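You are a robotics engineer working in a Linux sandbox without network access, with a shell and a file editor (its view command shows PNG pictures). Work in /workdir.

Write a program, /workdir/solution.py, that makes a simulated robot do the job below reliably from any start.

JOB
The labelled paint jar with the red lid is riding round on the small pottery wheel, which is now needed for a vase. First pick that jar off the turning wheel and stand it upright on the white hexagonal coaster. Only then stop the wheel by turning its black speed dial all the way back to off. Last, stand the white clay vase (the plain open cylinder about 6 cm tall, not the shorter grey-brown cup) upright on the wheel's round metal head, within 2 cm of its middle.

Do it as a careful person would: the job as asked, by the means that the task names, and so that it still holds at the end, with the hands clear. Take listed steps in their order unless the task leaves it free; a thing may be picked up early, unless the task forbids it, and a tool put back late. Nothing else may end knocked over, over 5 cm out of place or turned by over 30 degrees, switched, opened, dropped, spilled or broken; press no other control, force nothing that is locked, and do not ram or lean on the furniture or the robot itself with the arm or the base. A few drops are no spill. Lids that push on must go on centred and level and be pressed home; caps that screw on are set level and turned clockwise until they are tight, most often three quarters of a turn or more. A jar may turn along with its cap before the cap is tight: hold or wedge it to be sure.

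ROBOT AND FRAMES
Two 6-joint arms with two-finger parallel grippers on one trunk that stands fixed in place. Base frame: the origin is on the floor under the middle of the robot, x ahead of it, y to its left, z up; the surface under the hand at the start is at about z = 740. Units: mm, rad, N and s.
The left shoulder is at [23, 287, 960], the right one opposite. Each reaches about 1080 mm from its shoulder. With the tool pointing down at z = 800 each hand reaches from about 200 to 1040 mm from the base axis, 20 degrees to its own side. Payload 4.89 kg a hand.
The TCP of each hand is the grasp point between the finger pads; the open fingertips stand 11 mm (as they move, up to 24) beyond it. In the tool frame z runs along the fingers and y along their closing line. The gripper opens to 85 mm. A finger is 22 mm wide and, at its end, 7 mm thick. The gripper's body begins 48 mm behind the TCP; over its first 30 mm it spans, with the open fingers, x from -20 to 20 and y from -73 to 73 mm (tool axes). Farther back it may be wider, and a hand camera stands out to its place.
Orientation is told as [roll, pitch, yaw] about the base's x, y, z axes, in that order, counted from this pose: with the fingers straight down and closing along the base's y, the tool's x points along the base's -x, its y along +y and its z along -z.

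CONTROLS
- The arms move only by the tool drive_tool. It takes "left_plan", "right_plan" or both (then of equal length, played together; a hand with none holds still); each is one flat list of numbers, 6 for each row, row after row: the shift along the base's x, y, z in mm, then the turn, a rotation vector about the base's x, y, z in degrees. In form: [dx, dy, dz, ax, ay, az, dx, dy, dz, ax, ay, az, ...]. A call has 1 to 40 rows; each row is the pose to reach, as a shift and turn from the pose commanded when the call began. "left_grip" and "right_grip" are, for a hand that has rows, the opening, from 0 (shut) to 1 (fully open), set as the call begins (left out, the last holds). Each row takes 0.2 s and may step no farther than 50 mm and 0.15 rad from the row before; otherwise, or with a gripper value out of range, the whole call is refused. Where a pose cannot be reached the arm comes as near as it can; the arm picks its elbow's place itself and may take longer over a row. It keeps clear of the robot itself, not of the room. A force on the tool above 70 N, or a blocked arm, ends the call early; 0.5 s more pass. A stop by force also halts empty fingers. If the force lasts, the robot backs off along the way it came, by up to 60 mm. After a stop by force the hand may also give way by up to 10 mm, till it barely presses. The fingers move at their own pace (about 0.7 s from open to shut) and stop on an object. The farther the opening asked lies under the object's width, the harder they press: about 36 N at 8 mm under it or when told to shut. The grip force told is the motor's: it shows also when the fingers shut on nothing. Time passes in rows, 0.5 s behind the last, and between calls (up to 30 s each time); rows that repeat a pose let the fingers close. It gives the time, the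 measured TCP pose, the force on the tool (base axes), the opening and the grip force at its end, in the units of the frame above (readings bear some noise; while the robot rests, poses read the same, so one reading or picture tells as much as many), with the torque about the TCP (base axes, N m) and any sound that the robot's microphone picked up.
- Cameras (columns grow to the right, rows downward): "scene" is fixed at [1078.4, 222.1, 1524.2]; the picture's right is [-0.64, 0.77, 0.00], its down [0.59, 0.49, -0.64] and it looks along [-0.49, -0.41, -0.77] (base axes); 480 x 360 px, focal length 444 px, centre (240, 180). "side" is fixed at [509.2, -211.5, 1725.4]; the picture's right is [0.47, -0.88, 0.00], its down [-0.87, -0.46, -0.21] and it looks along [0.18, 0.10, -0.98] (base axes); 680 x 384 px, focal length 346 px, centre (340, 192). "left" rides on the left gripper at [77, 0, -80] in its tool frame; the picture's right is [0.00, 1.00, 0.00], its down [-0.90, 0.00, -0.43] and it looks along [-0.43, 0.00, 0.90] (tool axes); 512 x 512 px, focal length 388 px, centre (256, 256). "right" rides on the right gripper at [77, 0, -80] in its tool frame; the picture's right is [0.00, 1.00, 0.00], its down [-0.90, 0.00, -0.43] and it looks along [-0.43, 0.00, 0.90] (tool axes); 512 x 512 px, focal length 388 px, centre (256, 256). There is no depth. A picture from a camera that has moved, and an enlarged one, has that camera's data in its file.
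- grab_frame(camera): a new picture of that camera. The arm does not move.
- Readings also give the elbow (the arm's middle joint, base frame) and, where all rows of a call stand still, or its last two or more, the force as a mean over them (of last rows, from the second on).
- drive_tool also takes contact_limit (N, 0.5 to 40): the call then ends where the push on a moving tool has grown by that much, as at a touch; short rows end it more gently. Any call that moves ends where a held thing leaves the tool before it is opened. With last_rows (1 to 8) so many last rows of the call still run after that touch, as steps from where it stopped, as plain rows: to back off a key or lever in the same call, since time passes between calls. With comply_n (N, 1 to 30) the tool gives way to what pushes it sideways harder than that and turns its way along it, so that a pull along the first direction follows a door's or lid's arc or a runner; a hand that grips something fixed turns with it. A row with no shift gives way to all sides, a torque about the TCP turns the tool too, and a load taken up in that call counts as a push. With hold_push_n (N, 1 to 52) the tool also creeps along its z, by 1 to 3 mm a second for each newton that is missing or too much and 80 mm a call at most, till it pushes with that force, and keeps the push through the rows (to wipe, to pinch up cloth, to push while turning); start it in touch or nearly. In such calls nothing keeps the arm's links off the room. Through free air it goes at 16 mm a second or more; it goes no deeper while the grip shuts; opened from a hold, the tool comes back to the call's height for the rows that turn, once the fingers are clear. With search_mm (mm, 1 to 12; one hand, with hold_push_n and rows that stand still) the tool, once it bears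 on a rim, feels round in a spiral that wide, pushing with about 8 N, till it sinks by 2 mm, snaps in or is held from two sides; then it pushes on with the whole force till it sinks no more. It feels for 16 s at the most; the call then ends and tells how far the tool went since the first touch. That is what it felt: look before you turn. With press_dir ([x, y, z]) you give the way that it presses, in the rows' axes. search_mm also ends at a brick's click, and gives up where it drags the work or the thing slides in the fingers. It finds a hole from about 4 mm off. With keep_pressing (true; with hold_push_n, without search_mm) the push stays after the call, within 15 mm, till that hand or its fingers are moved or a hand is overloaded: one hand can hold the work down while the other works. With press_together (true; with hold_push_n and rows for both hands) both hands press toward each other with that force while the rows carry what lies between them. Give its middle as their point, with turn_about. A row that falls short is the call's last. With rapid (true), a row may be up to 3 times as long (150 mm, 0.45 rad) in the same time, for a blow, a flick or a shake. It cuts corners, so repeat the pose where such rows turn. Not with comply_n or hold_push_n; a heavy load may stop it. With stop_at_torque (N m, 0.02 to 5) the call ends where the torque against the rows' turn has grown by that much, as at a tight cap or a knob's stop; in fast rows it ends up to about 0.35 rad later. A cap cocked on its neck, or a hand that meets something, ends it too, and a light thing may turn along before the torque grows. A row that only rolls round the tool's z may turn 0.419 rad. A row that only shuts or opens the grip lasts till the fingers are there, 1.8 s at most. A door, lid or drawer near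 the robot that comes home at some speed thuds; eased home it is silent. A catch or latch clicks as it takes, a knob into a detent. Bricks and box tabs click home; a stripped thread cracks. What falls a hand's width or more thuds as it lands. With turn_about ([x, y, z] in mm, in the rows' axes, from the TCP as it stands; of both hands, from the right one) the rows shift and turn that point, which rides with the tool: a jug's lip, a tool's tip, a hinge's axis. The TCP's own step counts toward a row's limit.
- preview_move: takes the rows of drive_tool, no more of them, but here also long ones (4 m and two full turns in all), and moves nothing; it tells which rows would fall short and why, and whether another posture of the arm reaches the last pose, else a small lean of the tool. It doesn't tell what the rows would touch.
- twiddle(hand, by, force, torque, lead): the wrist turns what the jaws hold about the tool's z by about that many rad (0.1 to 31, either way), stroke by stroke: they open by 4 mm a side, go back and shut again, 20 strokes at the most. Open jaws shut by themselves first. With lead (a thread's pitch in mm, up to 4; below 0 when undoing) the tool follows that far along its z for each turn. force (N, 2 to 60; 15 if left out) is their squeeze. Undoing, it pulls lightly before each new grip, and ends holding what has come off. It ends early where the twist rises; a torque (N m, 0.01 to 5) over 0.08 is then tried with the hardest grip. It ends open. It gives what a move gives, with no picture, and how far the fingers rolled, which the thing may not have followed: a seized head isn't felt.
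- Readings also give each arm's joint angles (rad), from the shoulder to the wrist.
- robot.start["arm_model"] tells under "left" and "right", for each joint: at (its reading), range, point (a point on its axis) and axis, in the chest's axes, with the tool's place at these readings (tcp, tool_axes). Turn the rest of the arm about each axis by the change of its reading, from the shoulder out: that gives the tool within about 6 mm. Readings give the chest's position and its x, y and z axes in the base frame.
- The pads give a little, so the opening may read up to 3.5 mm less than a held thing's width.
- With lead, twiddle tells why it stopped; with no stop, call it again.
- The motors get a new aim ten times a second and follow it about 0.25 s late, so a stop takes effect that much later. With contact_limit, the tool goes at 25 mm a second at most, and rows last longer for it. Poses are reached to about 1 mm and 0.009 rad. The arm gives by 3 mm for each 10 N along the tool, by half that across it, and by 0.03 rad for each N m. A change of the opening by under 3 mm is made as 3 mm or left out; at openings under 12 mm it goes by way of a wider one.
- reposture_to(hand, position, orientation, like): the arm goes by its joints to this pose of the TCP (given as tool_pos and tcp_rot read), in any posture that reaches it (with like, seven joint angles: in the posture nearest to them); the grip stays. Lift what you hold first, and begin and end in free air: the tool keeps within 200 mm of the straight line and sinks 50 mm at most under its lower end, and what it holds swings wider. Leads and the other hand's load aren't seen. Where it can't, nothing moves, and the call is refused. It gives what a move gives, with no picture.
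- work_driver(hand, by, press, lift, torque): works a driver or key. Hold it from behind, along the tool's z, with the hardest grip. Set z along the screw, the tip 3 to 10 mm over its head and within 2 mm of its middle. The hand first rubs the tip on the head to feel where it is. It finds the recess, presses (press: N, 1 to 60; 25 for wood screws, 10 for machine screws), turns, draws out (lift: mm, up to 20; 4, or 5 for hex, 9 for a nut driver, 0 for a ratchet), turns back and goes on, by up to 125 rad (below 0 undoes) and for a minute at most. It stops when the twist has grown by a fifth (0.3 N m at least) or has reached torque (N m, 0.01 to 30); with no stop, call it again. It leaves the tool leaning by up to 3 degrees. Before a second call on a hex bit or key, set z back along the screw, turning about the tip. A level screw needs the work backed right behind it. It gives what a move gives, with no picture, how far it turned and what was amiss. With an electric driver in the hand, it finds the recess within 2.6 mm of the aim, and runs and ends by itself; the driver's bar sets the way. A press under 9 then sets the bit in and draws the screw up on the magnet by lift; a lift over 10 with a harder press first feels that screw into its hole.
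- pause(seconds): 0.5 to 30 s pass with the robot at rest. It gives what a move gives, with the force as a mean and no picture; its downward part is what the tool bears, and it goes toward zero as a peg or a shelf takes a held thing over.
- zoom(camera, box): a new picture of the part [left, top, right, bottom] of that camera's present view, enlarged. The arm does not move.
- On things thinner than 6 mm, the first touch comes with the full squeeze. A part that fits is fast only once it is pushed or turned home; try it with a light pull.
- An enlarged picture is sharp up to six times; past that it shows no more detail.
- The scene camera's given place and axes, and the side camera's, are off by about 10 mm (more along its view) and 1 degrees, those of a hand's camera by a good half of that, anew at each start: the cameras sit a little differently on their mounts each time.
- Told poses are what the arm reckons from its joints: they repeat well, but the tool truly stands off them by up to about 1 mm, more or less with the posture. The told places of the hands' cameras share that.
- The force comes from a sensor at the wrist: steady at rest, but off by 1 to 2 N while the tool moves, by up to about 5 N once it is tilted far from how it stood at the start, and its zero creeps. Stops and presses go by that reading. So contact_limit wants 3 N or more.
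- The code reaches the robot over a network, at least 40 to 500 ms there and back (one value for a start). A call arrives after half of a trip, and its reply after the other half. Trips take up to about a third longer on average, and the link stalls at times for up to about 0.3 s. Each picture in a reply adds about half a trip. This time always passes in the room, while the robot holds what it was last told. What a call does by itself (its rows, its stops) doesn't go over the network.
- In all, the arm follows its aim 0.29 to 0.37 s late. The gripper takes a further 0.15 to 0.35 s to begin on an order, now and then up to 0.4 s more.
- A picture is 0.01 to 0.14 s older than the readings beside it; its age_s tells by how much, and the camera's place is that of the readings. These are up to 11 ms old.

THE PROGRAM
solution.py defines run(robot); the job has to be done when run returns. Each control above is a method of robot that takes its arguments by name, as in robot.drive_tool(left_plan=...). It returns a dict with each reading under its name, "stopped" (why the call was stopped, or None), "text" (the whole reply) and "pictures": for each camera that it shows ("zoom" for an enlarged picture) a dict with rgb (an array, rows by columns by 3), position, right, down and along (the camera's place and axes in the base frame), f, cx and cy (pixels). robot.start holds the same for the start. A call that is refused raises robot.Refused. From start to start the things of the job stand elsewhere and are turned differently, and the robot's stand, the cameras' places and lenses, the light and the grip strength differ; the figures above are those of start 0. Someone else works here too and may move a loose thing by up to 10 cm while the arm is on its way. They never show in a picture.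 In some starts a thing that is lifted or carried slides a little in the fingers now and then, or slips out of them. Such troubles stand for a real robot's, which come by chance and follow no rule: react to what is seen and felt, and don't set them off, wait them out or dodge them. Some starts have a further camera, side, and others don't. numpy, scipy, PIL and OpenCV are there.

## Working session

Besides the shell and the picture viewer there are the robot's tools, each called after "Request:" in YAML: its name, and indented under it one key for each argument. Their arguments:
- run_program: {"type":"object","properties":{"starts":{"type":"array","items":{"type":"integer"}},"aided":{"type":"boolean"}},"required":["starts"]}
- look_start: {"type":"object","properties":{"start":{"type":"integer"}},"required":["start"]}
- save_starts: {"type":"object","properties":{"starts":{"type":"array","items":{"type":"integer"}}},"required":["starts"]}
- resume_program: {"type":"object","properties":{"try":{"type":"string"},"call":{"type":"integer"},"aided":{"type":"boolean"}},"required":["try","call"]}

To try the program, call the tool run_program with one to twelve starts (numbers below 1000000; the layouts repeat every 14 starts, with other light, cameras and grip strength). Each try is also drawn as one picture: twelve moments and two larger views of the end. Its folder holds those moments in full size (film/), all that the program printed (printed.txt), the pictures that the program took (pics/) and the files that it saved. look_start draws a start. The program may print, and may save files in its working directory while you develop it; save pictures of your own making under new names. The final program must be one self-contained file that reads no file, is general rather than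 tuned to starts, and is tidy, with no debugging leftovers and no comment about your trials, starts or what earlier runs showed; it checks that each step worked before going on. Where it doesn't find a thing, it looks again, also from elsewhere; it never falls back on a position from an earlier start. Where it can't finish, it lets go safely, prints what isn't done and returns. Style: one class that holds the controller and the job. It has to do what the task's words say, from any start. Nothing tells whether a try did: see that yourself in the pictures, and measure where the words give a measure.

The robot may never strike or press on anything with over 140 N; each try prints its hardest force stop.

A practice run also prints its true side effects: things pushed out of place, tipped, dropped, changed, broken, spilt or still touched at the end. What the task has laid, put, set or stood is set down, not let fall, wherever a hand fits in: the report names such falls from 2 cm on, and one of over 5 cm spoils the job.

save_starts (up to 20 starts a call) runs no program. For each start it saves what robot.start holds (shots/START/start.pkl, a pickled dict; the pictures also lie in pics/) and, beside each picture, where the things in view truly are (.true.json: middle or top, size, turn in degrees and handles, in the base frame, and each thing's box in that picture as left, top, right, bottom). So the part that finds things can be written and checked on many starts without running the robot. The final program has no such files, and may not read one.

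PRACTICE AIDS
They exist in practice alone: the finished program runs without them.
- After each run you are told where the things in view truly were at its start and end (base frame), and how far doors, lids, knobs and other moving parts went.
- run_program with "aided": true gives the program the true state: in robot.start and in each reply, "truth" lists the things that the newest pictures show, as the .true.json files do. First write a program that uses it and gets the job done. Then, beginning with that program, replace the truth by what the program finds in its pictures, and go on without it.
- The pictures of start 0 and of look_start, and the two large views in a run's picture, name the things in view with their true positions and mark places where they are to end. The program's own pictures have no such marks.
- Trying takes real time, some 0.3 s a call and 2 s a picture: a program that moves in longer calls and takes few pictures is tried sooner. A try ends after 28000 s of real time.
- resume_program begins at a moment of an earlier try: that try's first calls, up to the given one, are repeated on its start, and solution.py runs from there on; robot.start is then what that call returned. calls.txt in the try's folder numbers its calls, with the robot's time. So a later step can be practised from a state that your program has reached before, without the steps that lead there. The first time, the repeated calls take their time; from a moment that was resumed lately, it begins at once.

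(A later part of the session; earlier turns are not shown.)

```bash
cd /workdir; cat dev/final.py
```

```text
"""Move the paint jar from the turning wheel to the hexagonal coaster, stop the wheel, stand the vase on it.

Lengths are in mm and angles in degrees. A pose is [x, y, z, azimuth, tilt]: the fingers close along a level line
and lean forward from the vertical by the tilt, toward the azimuth. A thing's place is the middle of its top.
"""
import cv2
import numpy as np
from scipy.optimize import least_squares
from scipy.spatial.transform import Rotation

HANDS = ("left", "right")
UP = np.array([0.0, 0.0, 1.0])
FINGERS_DOWN = np.diag([-1.0, 1.0, -1.0])
FULL_OPENING = 85.0
LENS_PLACE = np.array([77.0, 0.0, -80.0])
LENS_AXES = Rotation.from_euler("zy", [90, -25.47], degrees=True).as_matrix()

BENCH = 740.0
CROSSING_HEIGHT = 960.0
SURVEY_HEIGHT, SURVEY_RADIUS = 1030.0, 780.0
TOP = {"coaster": 747.0, "wheel": 842.0, "dial": 792.0}
HEIGHT = {"jar": 63.4, "vase": 63.0}
RADIUS = {"jar": 27.0, "vase": 24.0, "coaster": 38.0, "wheel": 60.1, "dial": 15.0}
PAN_RADIUS, PAN_TOP = 86.7, 833.5
HOUSING_TOP = 786.0
DIAL_DISTANCE, DIAL_BAR_TOP = 105.0, 805.5
DIAL_OFF = 60.0
GRIP_DEPTH = {"jar": 27.0, "vase": 22.0}
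LEAST_TILT = {"jar": 30.0, "vase": 0.0}
HOVER = dict(back=40.0, up=70.0)
CARRY_HEIGHT = 910.0
TRIES = 8
SURE = {"jar": 0.88, "vase": 0.8, "coaster": 0.92, "wheel": 0.68, "dial": 0.8}


class Unfinished(Exception):
    """A step could not be done."""


def heading(angle):
    angle = np.radians(angle)
    return np.stack([np.cos(angle), np.sin(angle), np.zeros_like(angle)], -1)


def bearing(vector):
    return np.degrees(np.arctan2(vector[..., 1], vector[..., 0]))


def wrap(angle):
    return (angle + 180) % 360 - 180


def apart(a, b):
    return np.linalg.norm((a - b)[..., :2], axis=-1)


def at_height(point, z):
    return np.array([point[0], point[1], z])


def combinations(*values):
    return np.stack(np.meshgrid(*values, indexing="ij"), -1).reshape(-1, len(values)).astype(float)


def grid(centre, half, step):
    side = np.arange(-half, half + step / 2, step)
    return centre + combinations(side, side, [0])


def tool_axes(poses):
    angles = np.asarray(poses)[..., [4, 3]] * [-1, 1]
    return Rotation.from_euler("yz", angles, degrees=True).as_matrix() @ FINGERS_DOWN


def shifted(poses, back=0.0, up=0.0):
    poses = np.array(poses, float)
    poses[..., :3] += up * UP - back * heading(poses[..., 3])
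    return poses


class WheelJob:
    def __init__(self, robot):
        self.robot = robot
        self.state = robot.start
        self.arms = {hand: self.measure_arm(hand) for hand in HANDS}
        self.mounts = {hand: (LENS_PLACE, LENS_AXES, 0.0) for hand in HANDS}
        self.wood = {camera: np.median(self.log_colours(picture), axis=(0, 1))
                     for camera, picture in robot.start["pictures"].items()}
        for hand in HANDS:
            self.calibrate(hand, robot.start["pictures"][hand])
        self.overviews = [self.make_view(*item) for item in robot.start["pictures"].items()]
        self.places = {}
        self.hand = None
        self.held = None

    # ---- Reach and clearance ----

    def measure_arm(self, hand):
        model = self.robot.start["arm_model"][hand]
        chest = np.array(self.robot.start["chest position"])
        points, axes, tcp = model["point"] + chest, np.array(model["axis"]), model["tcp"] + chest
        links = np.cross([points[3] - points[1], points[4] - points[3]], axes[1])
        return dict(base=at_height(points[0], points[1, 2]), span=np.linalg.norm(links, axis=1).sum(),
                    offset=(points[5] - points[0]) @ axes[1], wrist=abs((tcp - points[4]) @ axes[5]),
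                    tool=np.linalg.norm(np.cross(tcp - points[5], axes[5])))

    def outward(self, hand, point):
        """The azimuth at which the arm stretches straight toward a point."""
        arm = self.arms[hand]
        sine = arm["offset"] / np.maximum(apart(point, arm["base"]), abs(arm["offset"]))
        return bearing(point - arm["base"]) - np.degrees(np.arcsin(sine))

    def slack(self, hand, poses):
        """How far the poses lie inside the arm's reach."""
        arm = self.arms[hand]
        along = tool_axes(poses)[..., 2]
        wrist = poses[..., :3] - arm["tool"] * along
        across = heading(self.outward(hand, wrist) + 90)
        link = np.cross(along, across)
        link *= arm["wrist"] / np.linalg.norm(link, axis=-1, keepdims=True)
        stretch = np.linalg.norm(wrist - link - arm["offset"] * across - arm["base"], axis=-1)
        return np.minimum(arm["span"] - stretch, apart(wrist, arm["base"]) - 260)

    @staticmethod
    def fingertip(opening):
        return np.sqrt(57.5 ** 2 - (opening / 2 - 5.7) ** 2) - 33

    def hull(self, poses, opening):
        """Points on the outside of the fingers, the gripper and its camera."""
        tip, half = self.fingertip(opening), opening / 2
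        edges = [((11, half, tip), (11, half, tip - 37)), ((11, half + 7, tip), (13, half + 14, tip - 7)),
                 ((13, half + 14, tip - 7), (14, half + 32, tip - 48)), ((20, 0, -50), (20, half + 20, -50)),
                 ((20, half + 30, -50), (20, 73, -95)), ((38, 0, -95), (27, 27, -95))]
        points = np.vstack([np.linspace(a, b, 4) for a, b in edges])
        points = np.vstack([points, points * [-1, 1, 1], np.linspace((40, 15, -95), (86, 15, -84), 4), [(97, 15, -107)]])
        points = np.vstack([points, points * [1, -1, 1]])
        return poses[..., None, :3] + points @ np.swapaxes(tool_axes(poses), -1, -2)

    def gaps(self, poses, opening, but):
        """The gaps between the hand and the bench and each known thing, taken as an upright cylinder or cone."""
        points = self.hull(poses, opening)
        shapes = [(place, RADIUS[name], DIAL_BAR_TOP if name == "dial" else place[2], 0)
                  for name, place in self.places.items() if name != but]
        if "dial" in self.places:
            wheel, dial = self.places["wheel"], self.places["dial"]
            shapes += [(wheel, PAN_RADIUS, PAN_TOP, 0.3)]
            shapes += [(dial + shift * np.cross(self.front(dial), UP), 46, HOUSING_TOP, 0) for shift in (-40, 0, 40)]
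        gaps = [points[..., 2] - BENCH]
        for centre, radius, top, flare in shapes:
            above = points[..., 2] - top
            beside = apart(points, centre) - radius - flare * np.minimum(above, 0)
            outside = np.hypot(np.maximum(beside, 0), np.maximum(above, 0))
            gaps.append(outside + np.minimum(np.maximum(beside, above), 0))
        return np.min(gaps, -1)

    def strain(self, hand, stages, opening, but):
        """A cost for each choice of a run of poses: infinite where one is out of reach or touches something."""
        slack = np.min([self.slack(hand, poses) for poses in stages], 0)
        gaps = np.min([self.gaps(poses, opening, but) for poses in stages], 0)
        twist = np.abs(wrap(stages[0][:, 3] - self.outward(hand, stages[0][:, :3])))
        cost = stages[0][:, 4] + 0.15 * twist + 0.04 * np.maximum(35 - slack, 0) ** 2
        cost += 0.3 * (np.maximum(20 - gaps, 0) ** 2).sum(0) + (0 if hand == self.hand else 5)
        return np.where((slack > 6) & (gaps.min(0) > 1) & (twist < 100), cost, np.inf)

    # ---- Motion ----

    def frame(self, hand):
        turn = Rotation.from_euler("xyz", self.state[hand + "_tcp_rot"]).as_matrix()
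        return np.array(self.state[hand + "_tool_pos"]), turn @ FINGERS_DOWN

    def pose(self, hand):
        position, axes = self.frame(hand)
        azimuth = wrap(bearing(axes[:, 1]) - 90)
        return np.r_[position, azimuth, np.degrees(np.arctan2(axes[:, 2] @ heading(azimuth), -axes[2, 2]))]

    def opening(self, hand):
        return self.state[hand + "_opening"]

    def send(self, hand, rows, opening=None, **options):
        if opening is not None:
            options[hand + "_grip"] = float(np.clip(opening / FULL_OPENING, 0, 1))
        self.state = self.robot.drive_tool(**{hand + "_plan": np.ravel(rows).tolist()}, **options)
        return self.state["stopped"]

    def follow(self, hand, poses, **options):
        """Run through the poses, one to a row; gives the reason for a stop, or None."""
        for part in np.array_split(poses, (len(poses) - 1) // 40 + 1):
            position, axes = self.frame(hand)
            turns = Rotation.from_matrix(tool_axes(part) @ axes.T).as_rotvec(degrees=True)
            stopped = self.send(hand, np.hstack([part[:, :3] - position, turns]), **options)
            if stopped:
                return stopped
        return None

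    def move(self, hand, goals, step=40.0, **options):
        """Go from goal to goal in straight lines that bend toward the shoulder where the reach runs out."""
        poses, start = [], self.pose(hand)
        for goal in goals:
            way = goal - start
            rows = max(np.linalg.norm(way[:3]) / step, np.linalg.norm(way[3:]) / 7.5)
            if rows > 0.02:
                ramp = np.r_[0.5, np.ones(int(np.ceil(rows)) - 1), 0.5]
                poses.extend(start + way * np.cumsum(ramp)[:, None] / ramp.sum())
            start = goal
        poses = np.array(poses + [start])
        inward = heading(self.outward(hand, poses[:, :3]) + 180)
        for _ in range(100):
            tight = (self.slack(hand, poses) < 4) & (apart(poses[:, :3], self.arms[hand]["base"]) > 650)
            poses[tight, :3] += 2 * inward[tight]
        return self.follow(hand, poses, **options)

    def travel(self, hand, goal, **options):
        """Rise, cross over and come down to the goal."""
        start = self.pose(hand)
        height = max(CARRY_HEIGHT if self.held else CROSSING_HEIGHT, start[2], goal[2])
        stopped = self.move(hand, [shifted(start, up=height - start[2]), shifted(goal, up=height - goal[2]), goal], **options)
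        return not stopped and np.linalg.norm(self.pose(hand)[:3] - goal[:3]) < 5

    def set_opening(self, hand, opening, rows=2):
        self.send(hand, np.zeros((rows, 6)), opening=opening)

    def park(self, hand):
        side = 1 if hand == "left" else -1
        self.travel(hand, np.array([420.0, 480.0 * side, 1090.0, 0.0, 0.0]), opening=FULL_OPENING)

    def use(self, hand):
        """Get the other arm out of this one's way."""
        if hand != self.hand:
            self.park("left" if hand == "right" else "right")
            self.hand = hand

    # ---- Pictures ----

    @staticmethod
    def log_colours(picture):
        return np.log(cv2.GaussianBlur(picture["rgb"].astype(np.float32), (0, 0), 0.6) + 8)

    def make_view(self, camera, picture):
        view = dict(colours=self.log_colours(picture) - self.wood[camera], f=picture["f"],
                    centre=np.array([picture["cx"], picture["cy"]]) - 0.5)
        if camera not in HANDS:
            axes = np.column_stack([picture[axis] for axis in ("right", "down", "along")])
            return dict(view, place=np.array(picture["position"]), axes=axes)
        position, axes = self.frame(camera)
        lens_place, lens_axes, _ = self.mounts[camera]
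        return dict(view, place=position + axes @ lens_place, axes=axes @ lens_axes)

    def take_view(self, camera):
        self.state = self.robot.pause(seconds=0.5)
        picture = self.robot.grab_frame(camera=camera)["pictures"][camera]
        if camera in HANDS and self.opening(camera) > FULL_OPENING - 1:
            self.calibrate(camera, picture)
        return self.make_view(camera, picture)

    def take_close_view(self, hand, view, point, half):
        """An enlarged picture round a point of the hand's present view."""
        half = half * view["f"] / np.linalg.norm(point - view["place"])
        middle = np.clip(self.project(view, point), half, len(view["colours"]) - half)
        box = [int(edge) for edge in np.r_[middle - half, middle + half]]
        return self.make_view(hand, self.robot.zoom(camera=hand, box=box)["pictures"]["zoom"])

    def without(self, view, name):
        """The view with the part that a standing thing covers blanked out."""
        ring = self.places[name] + (RADIUS[name] + 1) * heading(np.arange(0, 360, 15.0))
        outline = cv2.convexHull(self.project(view, np.vstack([ring, ring - HEIGHT[name] * UP])).astype(np.int32))
        return dict(view, colours=cv2.fillConvexPoly(view["colours"].copy(), outline, (np.nan,) * 3))

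    @staticmethod
    def project(view, points):
        local = (points - view["place"]) @ view["axes"]
        return view["centre"] + view["f"] * local[..., :2] / np.maximum(local[..., 2:], 1.0)

    @staticmethod
    def read(view, pixels):
        """Log colours relative to the bench's wood; NaN outside the picture."""
        flat = pixels.reshape(-1, 2).astype(np.float32)
        sheet = np.resize(flat, (len(flat) // 1000 + 1, 1000, 2))
        colours = cv2.remap(view["colours"], sheet, None, cv2.INTER_LINEAR, borderValue=(np.nan,) * 3)
        return colours.reshape(-1, 3)[:len(flat)].reshape(pixels.shape[:-1] + (3,))

    def sample(self, view, centres, offsets):
        return self.read(view, self.project(view, centres[:, None] + offsets))

    @staticmethod
    def vote(contrast, among=True):
        """From -1 to 1: how much of an outline shows the contrast that it should."""
        among = np.broadcast_to(among, contrast.shape)
        return (np.nan_to_num(np.tanh(contrast)) * among).sum(-1) / np.maximum(among.sum(-1), 1)

    @staticmethod
    def facing(view, centres, normals):
        return (view["place"] - centres) @ normals.T > 0

    def calibrate(self, hand, picture):
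        """Find how the camera sits on its mount from the edges of the open fingers."""
        if self.mounts[hand][2] > 0.85:
            return
        edges = [((9.65, 43.8, 9.6), (9.65, 48.4, 9.6), 12), ((-6, 42.8, 11), (6, 42.8, 11), 14),
                 ((-11, 42.8, -23), (-11, 42.8, 4), 24), ((11, 49.45, 5), (11, 49.45, -24), 20),
                 ((11, 44.8, -26.4), (11, 48.4, -26.4), 6)]
        points = np.vstack([np.linspace(a, b, count) for a, b, count in edges])
        tangents = np.vstack([np.tile(np.subtract(b, a), (count, 1)) for a, b, count in edges])
        points, tangents = (np.vstack([half, half * [1, -1, 1]]) for half in (points, tangents))
        view = dict(self.make_view(hand, picture), place=LENS_PLACE, axes=LENS_AXES)

        def mounted(error):
            return dict(view, place=LENS_PLACE + error[:3],
                        axes=LENS_AXES @ Rotation.from_rotvec(error[3:], degrees=True).as_matrix())

        def outline(error):
            pixels, ahead = self.project(mounted(error), np.array([points, points + 0.1 * tangents]))
            normals = (ahead - pixels)[:, ::-1] * [1, -1]
            return pixels, normals / np.linalg.norm(normals, axis=1, keepdims=True)

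        shifts = combinations(*[np.arange(-21, 21.1, 1.5)] * 3)
        pixels, across = self.project(view, points[::2] - shifts[:, None]), 3.5 * outline(np.zeros(6))[1][::2]
        contrast = np.linalg.norm(self.read(view, pixels + across) - self.read(view, pixels - across), axis=-1)
< truncated lines 319-421 >
...urn sorted(matches, key=lambda match: -match[0])

    def pointer_angle(self, view, dial):
        """The bearing of the white line on the dial's bar, and how clearly it shows."""
        angles = np.arange(0, 360, 1.0)
        line = np.linspace(5, 12, 8)[:, None, None] * heading(angles)
        centres = grid(at_height(dial, DIAL_BAR_TOP), 1.5, 0.5)
        middle, left, right = (self.sample(view, centres, (line + side * heading(angles + 90)).reshape(-1, 3))[..., 1]
                               for side in (0, 2.2, -2.2))
        contrast = np.nan_to_num(middle - np.maximum(left, right)).reshape(len(centres), len(line), -1).mean(1)
        weights = np.maximum(contrast - 0.85 * contrast.max(), 0).sum(0)
        return bearing(weights @ heading(angles)), contrast.max()

    # ---- Finding things ----

    def levelled(self, name, points):
        """The points at the height that the thing's top has if it stands there."""
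        heights = np.full(points.shape[:-1], TOP.get(name, BENCH))
        for support in ("coaster", "wheel"):
            if name in HEIGHT and support in self.places:
                heights[apart(points, self.places[support]) < RADIUS[support] - 4] = TOP[support]
        return points + (heights + HEIGHT.get(name, 0) - points[..., 2])[..., None] * UP

    def viewpoint(self, hand, point, height, azimuth=None, least_slant=12, radius=np.inf):
        """The cost, the hand and a pose at this height that looks at the point as steeply as the reach allows."""
        aim = 8 if self.held else 18
        tilts = [self.pose(hand)[4]] if self.held else np.arange(least_slant - aim, 50, 3)
        azimuth = self.outward(hand, point) if azimuth is None else azimuth
        poses = combinations([0], [0], [0], azimuth + np.arange(-90, 91, 10), tilts)
        axes = tool_axes(poses)
        lens, sight = axes @ LENS_PLACE, axes @ [-np.sin(np.radians(aim)), 0, np.cos(np.radians(aim))]
        poses[:, :3] = point - lens - sight * ((point[2] - height - lens[:, 2]) / sight[:, 2])[:, None]
        cost = poses[:, 4] + 0.4 * np.abs(poses[:, 3] - azimuth) + (0 if hand == self.hand else 15)
        twist = np.abs(poses[:, 3] - self.outward(hand, point))
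        cost[(self.slack(hand, poses) < 15) | (twist > 100) | (np.hypot(*poses[:, :2].T) > radius)] = np.inf
        return cost.min(), hand, poses[cost.argmin()]

    def look_at(self, point, height, **wishes):
        """Aim a hand's camera at the point; gives its view, or None if no hand gets there."""
        hands = [self.hand] if self.held else HANDS
        cost, hand, pose = min((self.viewpoint(hand, point, height, **wishes) for hand in hands), key=lambda v: v[0])
        if np.isinf(cost):
            return None
        self.use(hand)
        self.travel(hand, pose, opening=None if self.held else FULL_OPENING)
        return self.take_view(hand)

    def spot(self, view, name, point, half=130):
        """Note the thing's place if the view clearly shows it near the point."""
        if view is None:
            return False
        score, place = self.search(view, name, self.levelled(name, grid(point, half, 3.0)))[0]
        if score > SURE[name]:
            self.places[name] = place
        return score > SURE[name]

    def hints(self, name):
        """Rough places for a thing in the wide views, best first. The wheel gives itself away by the red lid."""
        cells = self.levelled(name, grid(np.array([700.0, 100.0, 0.0]), 700, 3.0))
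        if name == "wheel":
            name, cells = "jar", cells + HEIGHT["jar"] * UP
        matches = [match for view in self.overviews for match in self.search(view, name, cells, count=3)]
        return [place for score, place in sorted(matches, key=lambda match: -match[0])[:6] if score > 0.45]

    def where_to_look(self, name):
        """The last known place, the hints, new hints with the arms out of the way, then the bench piece by piece."""
        if name in self.places:
            yield self.places[name]
        else:
            yield from self.hints(name)
        if not self.held:
            self.park(self.hand or "left")
        self.overviews = [self.take_view(camera) for camera in self.wood if camera not in HANDS]
        yield from self.hints(name)
        for x, side in ((400, 1), (620, -1), (840, 1), (1060, -1)):
            yield from (np.array([x, y, 0.0]) for y in np.arange(-400, 701, 220)[::side])

    def find(self, name):
        """Look for a thing from high up until a hand's camera shows it."""
        tried = []
        for point in self.where_to_look(name):
            if all(apart(point, other) > 60 for other in tried):
                tried.append(point)
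                view = self.look_at(self.levelled(name, point), SURVEY_HEIGHT, radius=SURVEY_RADIUS)
                if self.spot(view, name, point, 170):
                    return view
        raise Unfinished(f"the {name} was not found")

    def inspect(self, name):
        """Measure a thing's place from close above it, or search for it if it has gone; gives the view."""
        place = self.places[name]
        view = self.look_at(place, max(place[2] + 120, CROSSING_HEIGHT))
        return view if self.spot(view, name, place) else self.find(name)

    def read_dial(self):
        """Measure the dial's place; gives how far it has to turn, anticlockwise from above, to be off."""
        wheel, known = self.places["wheel"], self.places.get("dial")
        toward = bearing(wheel - known) if known is not None else np.mean([self.outward(hand, wheel) for hand in HANDS])
        cells = grid(at_height(wheel, TOP["dial"]), 120, 2.0)
        cells = cells[np.abs(apart(cells, wheel) - DIAL_DISTANCE) < 8]
        for azimuth in toward + np.array([0, -35, 35, -70, 70]):
            point = at_height(wheel - 90 * heading(azimuth), TOP["dial"])
            view = self.look_at(point, CROSSING_HEIGHT + 20, azimuth=azimuth, least_slant=25)
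            score, dial = self.search(view, "dial", cells)[0] if view else (0, None)
            if score > SURE["dial"]:
                close = self.take_close_view(self.hand, view, dial, 40)
                dial = self.search(close, "dial", grid(dial, 4, 1.0))[0][1]
                angle, clarity = self.pointer_angle(close, dial)
                if clarity > 0.3:
                    self.places["dial"] = dial
                    return wrap(bearing(wheel - dial) + DIAL_OFF - angle)
        raise Unfinished("the dial was not found")

    def free_spot(self, name, source, target):
        """A bare piece of bench in front of the wheel by way of which a thing can get from source to target."""
        wheel = self.places["wheel"]
        front = self.front(self.places["dial"])
        spots = wheel + combinations([260, 320], np.arange(-240, 241, 60)) @ np.array([front, np.cross(UP, front)])
        spots[:, 2] = BENCH + HEIGHT[name]
        others = [place for other, place in self.places.items() if other != name]
        spots = [spot for spot in spots if min(apart(spot, place) for place in others) > 120]
        costs = [self.plan(name, source, spot)[0] + self.plan(name, spot, target)[0] for spot in spots]
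        for cost, spot in sorted(zip(costs, spots), key=lambda choice: choice[0]):
            view = self.look_at(spot, SURVEY_HEIGHT) if np.isfinite(cost) else None
            if view:
                patch = self.sample(view, grid(at_height(spot, BENCH), 50, 4.0), 0)[:, 0]
                odd = ~(np.abs(patch[:, 2] - patch[:, 0]) < 0.15) | (np.abs(patch[:, 1] - np.median(patch[:, 1])) > 0.35)
                if odd.mean() < 0.03 and np.median(patch[:, 1]) > -0.5:
                    return spot
        raise Unfinished(f"no hand can bring the {name} to its place")

    # ---- Picking up and setting down ----

    def grip_pose(self, hand, name, place, tilt):
        """The cost of the best pose with this tilt that holds a thing whose top is at the place, and that pose."""
        azimuths = self.outward(hand, place) + np.arange(-95, 96, 5)
        poses = combinations(*(place - GRIP_DEPTH[name] * UP)[:, None], azimuths, [tilt])
        stages = [poses, shifted(poses, up=30), shifted(poses, back=HOVER["back"]), shifted(poses, **HOVER)]
        cost = self.strain(hand, stages, FULL_OPENING, but=name)
        return cost.min(), poses[cost.argmin()]

    def plan(self, name, source, target):
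        """The cost, the hand and the pose to take a thing in so that the same grip can set it down at the target."""
        choices = []
        for hand in HANDS:
            for tilt in np.arange(LEAST_TILT[name], 56, 2.5):
                (taking, pose), (setting, _) = (self.grip_pose(hand, name, place, tilt) for place in (source, target))
                choices.append((taking + setting, hand, pose))
        return min(choices, key=lambda choice: choice[0])

    def holds(self, name):
        return abs(self.opening(self.hand) - 2 * RADIUS[name] + 2) < 7

    def let_go(self):
        """Open the fingers, gently at first, and draw the hand back and up."""
        for opening in (self.opening(self.hand) + 10, FULL_OPENING):
            self.set_opening(self.hand, opening)
        self.held = None
        pose = self.pose(self.hand)
        self.move(self.hand, [shifted(pose, back=10, up=40), shifted(pose, **HOVER)], step=20)

    def pick(self, name, hand, pose):
        """Take a last look from just above the thing, then grip and lift it."""
        circling = name == "jar" and self.places[name][2] > TOP["wheel"]
        landmark = "wheel" if circling else name
        expected = self.places[landmark]
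        self.use(hand)
        if not self.travel(hand, shifted(pose, **HOVER), opening=FULL_OPENING):
            return False
        if not self.spot(self.take_view(hand), landmark, expected) or apart(self.places[landmark], expected) > 12:
            return False
        pose[:2] = (self.places[landmark][:2] + expected[:2]) / 2 if circling else self.places[landmark][:2]
        way = [shifted(pose, back=HOVER["back"]) if circling else shifted(pose, up=40), pose]
        if self.move(hand, way, step=5, contact_limit=8):
            self.move(hand, [shifted(pose, **HOVER)], step=10)
            return False
        if circling:
            for opening in FULL_OPENING - 3.3 * np.arange(1, 5):
                self.set_opening(hand, opening, rows=4)
        self.set_opening(hand, 0, rows=3)
        if self.holds(name):
            self.held = name
            self.move(hand, [shifted(self.pose(hand), up=30)], step=10)
        if not self.holds(name):
            self.let_go()
        return bool(self.held)

    def set_down(self, name, target, support=None):
        """Carry the held thing over, check that its support is still there, lower it until it touches and let go."""
        hand = self.hand
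        for _ in range(TRIES):
            cost, pose = self.grip_pose(hand, name, target, self.pose(hand)[4])
            if np.isinf(cost):
                target, support = self.places[name], None
                continue
            self.travel(hand, shifted(pose, **HOVER))
            if support is None or not self.holds(name):
                break
            if not self.spot(self.take_view(hand), support, target):
                self.find(support)
            shift, target = apart(self.places[support], target), self.places[support] + HEIGHT[name] * UP
            if shift < 12:
                pose[:2] = target[:2]
                break
        if self.holds(name):
            self.move(hand, [shifted(pose, up=30)], step=15)
        if self.holds(name):
            self.move(hand, [shifted(pose, up=-12)], step=1.6, contact_limit=4)
        self.places[name] = self.levelled(name, self.pose(hand)[:3])
        self.let_go()

    def transfer(self, name, support, tolerance):
        """Stand a thing on the middle of its support, again if need be, until a picture shows it there."""
        for _ in range(TRIES):
            source, target, goal = self.places[name], self.places[support] + HEIGHT[name] * UP, support
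            if source[2] > TOP["wheel"] and name == "jar":
                source = at_height(self.places["wheel"], source[2])
            if np.isinf(self.plan(name, source, target)[0]):
                target, goal = self.free_spot(name, source, target), None
            _, hand, pose = self.plan(name, source, target)
            if self.pick(name, hand, pose):
                self.set_down(name, target, goal)
            view = self.inspect(name)
            self.spot(self.without(view, name), support, self.places[support])
            if apart(self.places[name], self.places[support]) < tolerance:
                return
        raise Unfinished(f"the {name} is not on the middle of the {support}")

    # ---- The dial ----

    def dial_poses(self, azimuths, tilts):
        """Poses with the fingertips astride the dial's bar, leaning away from the wheel's pan."""
        poses = combinations(*self.places["dial"][:, None], azimuths, tilts)
        axes = tool_axes(poses)
        poses[:, :3] += (3.5 - 11 * axes[:, 2, :1]) * UP - self.fingertip(8) * axes[..., 2]
        return shifted(poses, back=5)

    def turn_dial(self, turn):
        off = bearing(self.places["wheel"] - self.places["dial"]) + DIAL_OFF
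        tilts = np.arange(25, 56, 2.5)
        stages = [self.dial_poses([azimuth], tilts) for azimuth in np.linspace(off - turn, off, 5)]
        stages.append(shifted(stages[0], back=30, up=40))
        costs = np.array([self.strain(hand, stages, 12, but="dial") for hand in HANDS])
        if np.isinf(costs.min()):
            raise Unfinished("no hand can turn the dial")
        side, choice = np.unravel_index(costs.argmin(), costs.shape)
        hand = HANDS[side]
        self.use(hand)
        if self.travel(hand, stages[-1][choice], opening=24):
            if not self.move(hand, [stages[0][choice]], step=4, contact_limit=6):
                self.set_opening(hand, 0, rows=3)
                azimuths = np.r_[np.arange(off - turn, off - 10, 4), np.arange(off - min(turn, 8), off + 3, 1.5)]
                self.follow(hand, self.dial_poses(azimuths, [tilts[choice]]), stop_at_torque=0.3)
                self.set_opening(hand, 15)
            self.move(hand, [shifted(self.pose(hand), back=35, up=35)], step=10)

    def stop_wheel(self):
        for _ in range(TRIES):
            turn = self.read_dial()
            if turn < 4:
                return
            self.turn_dial(turn)
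        raise Unfinished("the dial is not at off")

    # ---- The job ----

    def run(self):
        for name in ("vase", "coaster", "wheel"):
            self.find(name)
        self.read_dial()
        self.inspect("wheel")
        self.places["jar"] = self.places["wheel"] + HEIGHT["jar"] * UP
        self.transfer("jar", "coaster", 7)
        self.stop_wheel()
        self.transfer("vase", "wheel", 8)
        self.park(self.hand)


def run(robot):
    WheelJob(robot).run()
```

```bash
cd /workdir; cat dev/tail.py; cat dev/build.sh dev/show.sh; ls runs | tail -20; ls runs/008_start0
```

```text
# ================= dev wrapper =================
import pickle, time, traceback, builtins
LOG=open('log.txt','w')
def print(*a):
    builtins.print(*a,file=LOG,flush=True)
    if str(a[0]).startswith(('RESULT','Traceback','Not done')): builtins.print(*a)
np.set_printoptions(suppress=True, precision=1, linewidth=200)
NAMES={'jar':'red paint jar','vase':'dry clay vase','coaster':'hexagonal clay coaster','dial':'wheel speed dial','wheel':'top of the wheel head'}
class Spy:
    def __init__(s,robot):
        s._r=robot; s.start=robot.start; s.Refused=robot.Refused; s.truth={}; s.n=0; s.note(robot.start)
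    def note(s,o):
        for t in o.get('truth') or []:
            old=s.truth.get(t['name']); s.truth[t['name']]=t
            if old and t['name'] not in ('wheel head','red paint jar lid') and ('centre' in t or 'top' in t):
                a,b=(np.array(x.get('centre') or x.get('top')) for x in (old,t))
                W=s.truth.get('top of the wheel head')
                if t['name']=='red paint jar' and W and abs(b[2]-872)<2 and t.get('tilt',0)<2:
                    ra,rb=(apart(x,np.array(W['top'])) for x in (a,b))
                    if abs(ra-rb)>1.5 or rb<13: print(f'      TRUTH orbit {rb:.1f}')
                elif np.linalg.norm(a-b)>3 or abs(old.get('tilt',0)-t.get('tilt',0))>2 or abs(old.get('now',0)-t.get('now',0))>0.5:
                    print('      TRUTH',t['name'],b,'tilt',t.get('tilt'),'now',t.get('now'))
    def __getattr__(s,k):
        def call(**kw):
            o=getattr(s._r,k)(**kw); s.n+=1
            if k=='drive_tool':
                h='left' if 'left_plan' in kw else 'right'
                ex={a:round(b,2) for a,b in kw.items() if not a.endswith('plan')}
                R=Rotation.from_euler('xyz',o[h+'_tcp_rot']).as_matrix()@FINGERS_DOWN; az=wrap(bearing(R[:,1])-90); tl=np.degrees(np.arctan2(R[:,2]@heading(az),-R[2,2]))
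                print(f"  #{s.n} t={o['time_s']:.1f} {h[0]} rows={len(kw[h+'_plan'])//6} {ex} ->",np.r_[o[h+'_tool_pos'],az,tl],'F',np.array(o[h+'_ft_force']),'T',[round(x,2) for x in o[h+'_torque']],'open',o[h+'_opening'],o[h+'_grip_force'],(o['stopped'] or '').split(';')[0],' '.join(l for l in o['text'].split('\n') if 'sound' in l.lower() or 'heard' in l.lower()))
            else: print(f'  #{s.n}',k,kw)
            s.note(o); return o
        return call
class Dev(WheelJob):
    saved=[]
    def true(self,name):
        t=self.robot.truth.get(NAMES[name]); return None if t is None else np.array(t.get('centre') or t.get('top'))
    def __init__(self,robot):
        self.saved=[]; super().__init__(robot)
    def make_view(self,camera,picture):
        v=super().make_view(camera,picture); v['id']=len(self.saved)
        self.saved.append(dict(camera=camera,jpg=cv2.imencode('.png',picture['rgb'])[1],wood=self.wood[camera],searches=[],n=self.robot.n,**{k:v[k] for k in('f','centre','place','axes')}))
        return v
    def search(self,view,name,cells,count=1):
        m=super().search(view,name,cells,max(count,2)); t=self.true(name)
        self.saved[view['id']]['searches'].append((name,cells.mean(0),np.ptp(cells[:,0])/2,m,t))
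        print('    search',name,'z',round(m[0][1][2]) if m[0][1] is not None else 0,[(round(float(a),2),None if b is None else b[:2].round(1).tolist()) for a,b in m],'err',None if t is None or m[0][1] is None else (m[0][1]-t)[:2])
        return m[:count]
    def pointer_angle(self,view,dial):
        a,c=super().pointer_angle(view,dial); print(f"    pointer to turn {wrap(bearing(self.places['wheel']-dial)+60-a):.1f} clarity {c:.2f}"); return a,c
    def calibrate(self,hand,picture):
        q=self.mounts[hand][2]; super().calibrate(hand,picture)
        if q!=self.mounts[hand][2]: print('    mount',hand,self.mounts[hand][0]-LENS_PLACE,round(self.mounts[hand][2],2))
def traced(name):
    def f(self,*a,**k):
        print(name,*[x for x in a if not isinstance(x,dict)]); r=getattr(WheelJob,name)(self,*a,**k)
        if r is not None and not isinstance(r,dict): print('  =',name,r)
        return r
    setattr(Dev,name,f)
for _n in ['find','inspect','read_dial','turn_dial','let_go','pick','set_down','move_jar','stop_wheel','move_vase','park','free_spot','transfer','where_is']:
    if hasattr(WheelJob,_n): traced(_n)
def run(robot):
    j=Dev(Spy(robot))
    try: j.run()
    except Exception: print(traceback.format_exc())
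    pickle.dump(j.saved,open('views.pkl','wb'))
#!/bin/sh
cd /workdir/dev; if [ "$1" = final ]; then cp final.py ../solution.py; else cat final.py tail.py $1 > ../solution.py; fi; python -m py_compile ../solution.py && echo built; rm -rf ../__pycache__
#!/bin/sh
# show.sh run-dir [from-pattern] [to-pattern]
grep -v -e "pause {" -e "grab_frame" -e "zoom {" /workdir/runs/$1/log.txt | sed -n "/${2:-.}/,/${3:-ZZZ}/p" | sed -e 's/ T \[[^]]*\]//' -e "s/'//g" -e 's/  */ /g' | cut -c1-${W:-200}
002_start2
003_start10
003_start2
003_start4
003_start5
006_start2
007_start0
007_start1
007_start13
007_start2
007_start3
007_start5
008_start0
008_start1
008_start13
008_start2
calls.txt
film
film.png
log.txt
pics
printed.txt
solution.py
views.pkl
```

```bash
cd /workdir; sed -n 315,425p dev/final.py
```

```text
        shifts = combinations(*[np.arange(-21, 21.1, 1.5)] * 3)
        pixels, across = self.project(view, points[::2] - shifts[:, None]), 3.5 * outline(np.zeros(6))[1][::2]
        contrast = np.linalg.norm(self.read(view, pixels + across) - self.read(view, pixels - across), axis=-1)
        seen = np.isfinite(contrast)
        votes = self.vote(contrast / 0.5, seen) * (seen.mean(1) > 0.55)
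        for _ in range(4):
            shift = shifts[votes.argmax()]
            votes[np.linalg.norm(shifts - shift, axis=1) < 3.5] = 0
            error, quality = self.fit_outline(view, outline, np.r_[shift, 0, 0, 0], np.repeat([6, 0.6], 3))
            if quality > self.mounts[hand][2]:
                self.mounts[hand] = (mounted(error)["place"], mounted(error)["axes"], quality)

    def fit_outline(self, view, outline, guess, spread):
        """Adjust an outline's parameters to the picture's edges; also gives the share of it that lies on them."""
        values = guess
        for reach in (7, 4, 3, 2):
            pixels, normals = outline(values)
            offsets = np.arange(-reach - 0.5, reach + 0.6, 0.25)
            profile = np.exp(self.read(view, pixels[:, None] + offsets[:, None] * normals[:, None]) / 2)
            contrast = np.nan_to_num(np.linalg.norm(profile[:, 4:] - profile[:, :-4], axis=2))
            edges = pixels + offsets[contrast.argmax(1) + 2, None] * normals
            clear = contrast.max(1) > 0.025

            def misfit(trial):
                return ((outline(trial)[0] - edges) * normals).sum(1)[clear]

            values = least_squares(lambda trial: np.r_[misfit(trial), (trial - guess) / spread], values,
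                                   loss="cauchy", f_scale=max(0.5, reach / 5)).x
        seen = np.isfinite(profile).all(axis=(1, 2)).sum()
        return values, (np.abs(misfit(values)) < 1).sum() / max(seen, 0.6 * len(pixels))

    # ---- What the things look like: each score samples a margin inside and outside the thing's outline ----

    def score_jar(self, view, centres, margin):
        def redness(colours):
            red, green, blue = np.moveaxis(colours, -1, 0)
            return np.minimum(red - green, red - 2 * green + blue)

        out = heading(np.arange(0, 360, 18.0))
        inner = self.sample(view, centres, np.vstack([(25.7 - margin) * out, 10 * out[::4]]))
        outer = self.sample(view, centres, (25.7 + margin) * out)
        near = self.facing(view, centres, out)
        far_edge = self.vote((redness(inner[:, :20]) - redness(outer)) / 0.2, ~near)
        whole_edge = self.vote(np.abs(inner[:, :20] - outer).max(-1) / 0.2)
        return 0.85 * np.minimum(self.vote(redness(inner) / 0.2), far_edge) + 0.15 * whole_edge

    def score_coaster(self, view, centres, margin):
        scores = []
        for turn in np.arange(0, 60, 3 * margin):
            sides = np.repeat(np.arange(0, 360, 60.0), 3) + turn
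            out = heading(sides)
            edge = 33.5 * out + np.tile([-13, 0, 13], 6)[:, None] * heading(sides + 90)
            foot = (TOP["coaster"] - BENCH) * self.facing(view, centres, out)[..., None] * UP
            step = self.sample(view, centres, edge - margin * out) - self.sample(view, centres, edge + margin * out - foot)
            seen = np.isfinite(step[..., 0])
            whiter = np.minimum(step[..., 2] / 0.12, (step[..., 2] - step[..., 0]) / 0.08)
            scores.append(self.vote(whiter, seen) * np.minimum(seen.mean(1) / 0.55, 1))
        return np.max(scores, 0)

    def score_vase(self, view, centres, margin):
        out = heading(np.arange(0, 360, 20.0))
        rim = self.sample(view, centres, 20.8 * out)
        hole = self.sample(view, centres, (18.3 - margin) * out)
        outer = self.sample(view, centres, (23.5 + margin) * out)
        ring = self.vote((rim - hole).mean(-1) / 0.15)
        far_edge = self.vote(np.abs(rim - outer).max(-1) / 0.12, ~self.facing(view, centres, out))
        red, _, blue = np.median(np.nan_to_num(rim), axis=1).T
        whiteness = 3.6 * (blue - red) + 0.9 * blue
        return (0.75 * ring + 0.25 * far_edge) * np.clip(whiteness, 0, 1)

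    def score_wheel(self, view, centres, margin):
        out = heading(np.arange(0, 360, 10.0))
        head, pan = (self.sample(view, centres, (radius - margin) * out + rise * UP)
                     - self.sample(view, centres, (radius + margin) * out + rise * UP)
                     for radius, rise in ((RADIUS["wheel"], 0), (PAN_RADIUS, PAN_TOP - TOP["wheel"])))
        return 0.6 * self.vote(head[..., 0] / 0.15) + 0.4 * self.vote(np.abs(pan).max(-1) / 0.15)

    def score_dial(self, view, centres, margin):
        out = heading(np.arange(0, 360, 10.0))
        near = self.facing(view, centres, out)
        foot = (TOP["dial"] - HOUSING_TOP) * near[..., None] * UP
        inner = self.sample(view, centres, (RADIUS["dial"] - margin) * out - foot)
        outer = self.sample(view, centres, (RADIUS["dial"] + margin) * out - foot)
        dark = self.vote(-self.sample(view, centres, 9 * out[::3])[..., 0] / 0.3)
        return 0.8 * self.vote((outer - inner)[..., 0] / 0.5, near | (out @ self.front(centres[0]) > 0)) + 0.2 * dark

    def front(self, point):
        return heading(bearing(point - self.places["wheel"]))

    def search(self, view, name, cells, count=1):
        """The best matches for a thing among the cells, as (score, place)."""
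        score = getattr(self, "score_" + name)
        pixels = self.project(view, cells)
        cells = cells[((pixels > 0) & (pixels < view["colours"].shape[1::-1])).all(1)]
        if not len(cells):
            return [(0.0, None)]
        scores = np.concatenate([score(view, part, 3.2) for part in np.array_split(cells, len(cells) // 4000 + 1)])
        matches = []
        for _ in range(count):
            peak = cells[scores.argmax()]
            scores[apart(cells, peak) < 35] = -1
            near = grid(peak, 4.5, 0.5)
            rough, sharp = score(view, near, 3.2), score(view, near, 1.5)
            both = rough + sharp
            matches.append((rough.max(), near[both > both.max() - 0.03].mean(0)))
        return sorted(matches, key=lambda match: -match[0])

    def pointer_angle(self, view, dial):
        """The bearing of the white line on the dial's bar, and how clearly it shows."""
        angles = np.arange(0, 360, 1.0)
        line = np.linspace(5, 12, 8)[:, None, None] * heading(angles)
```

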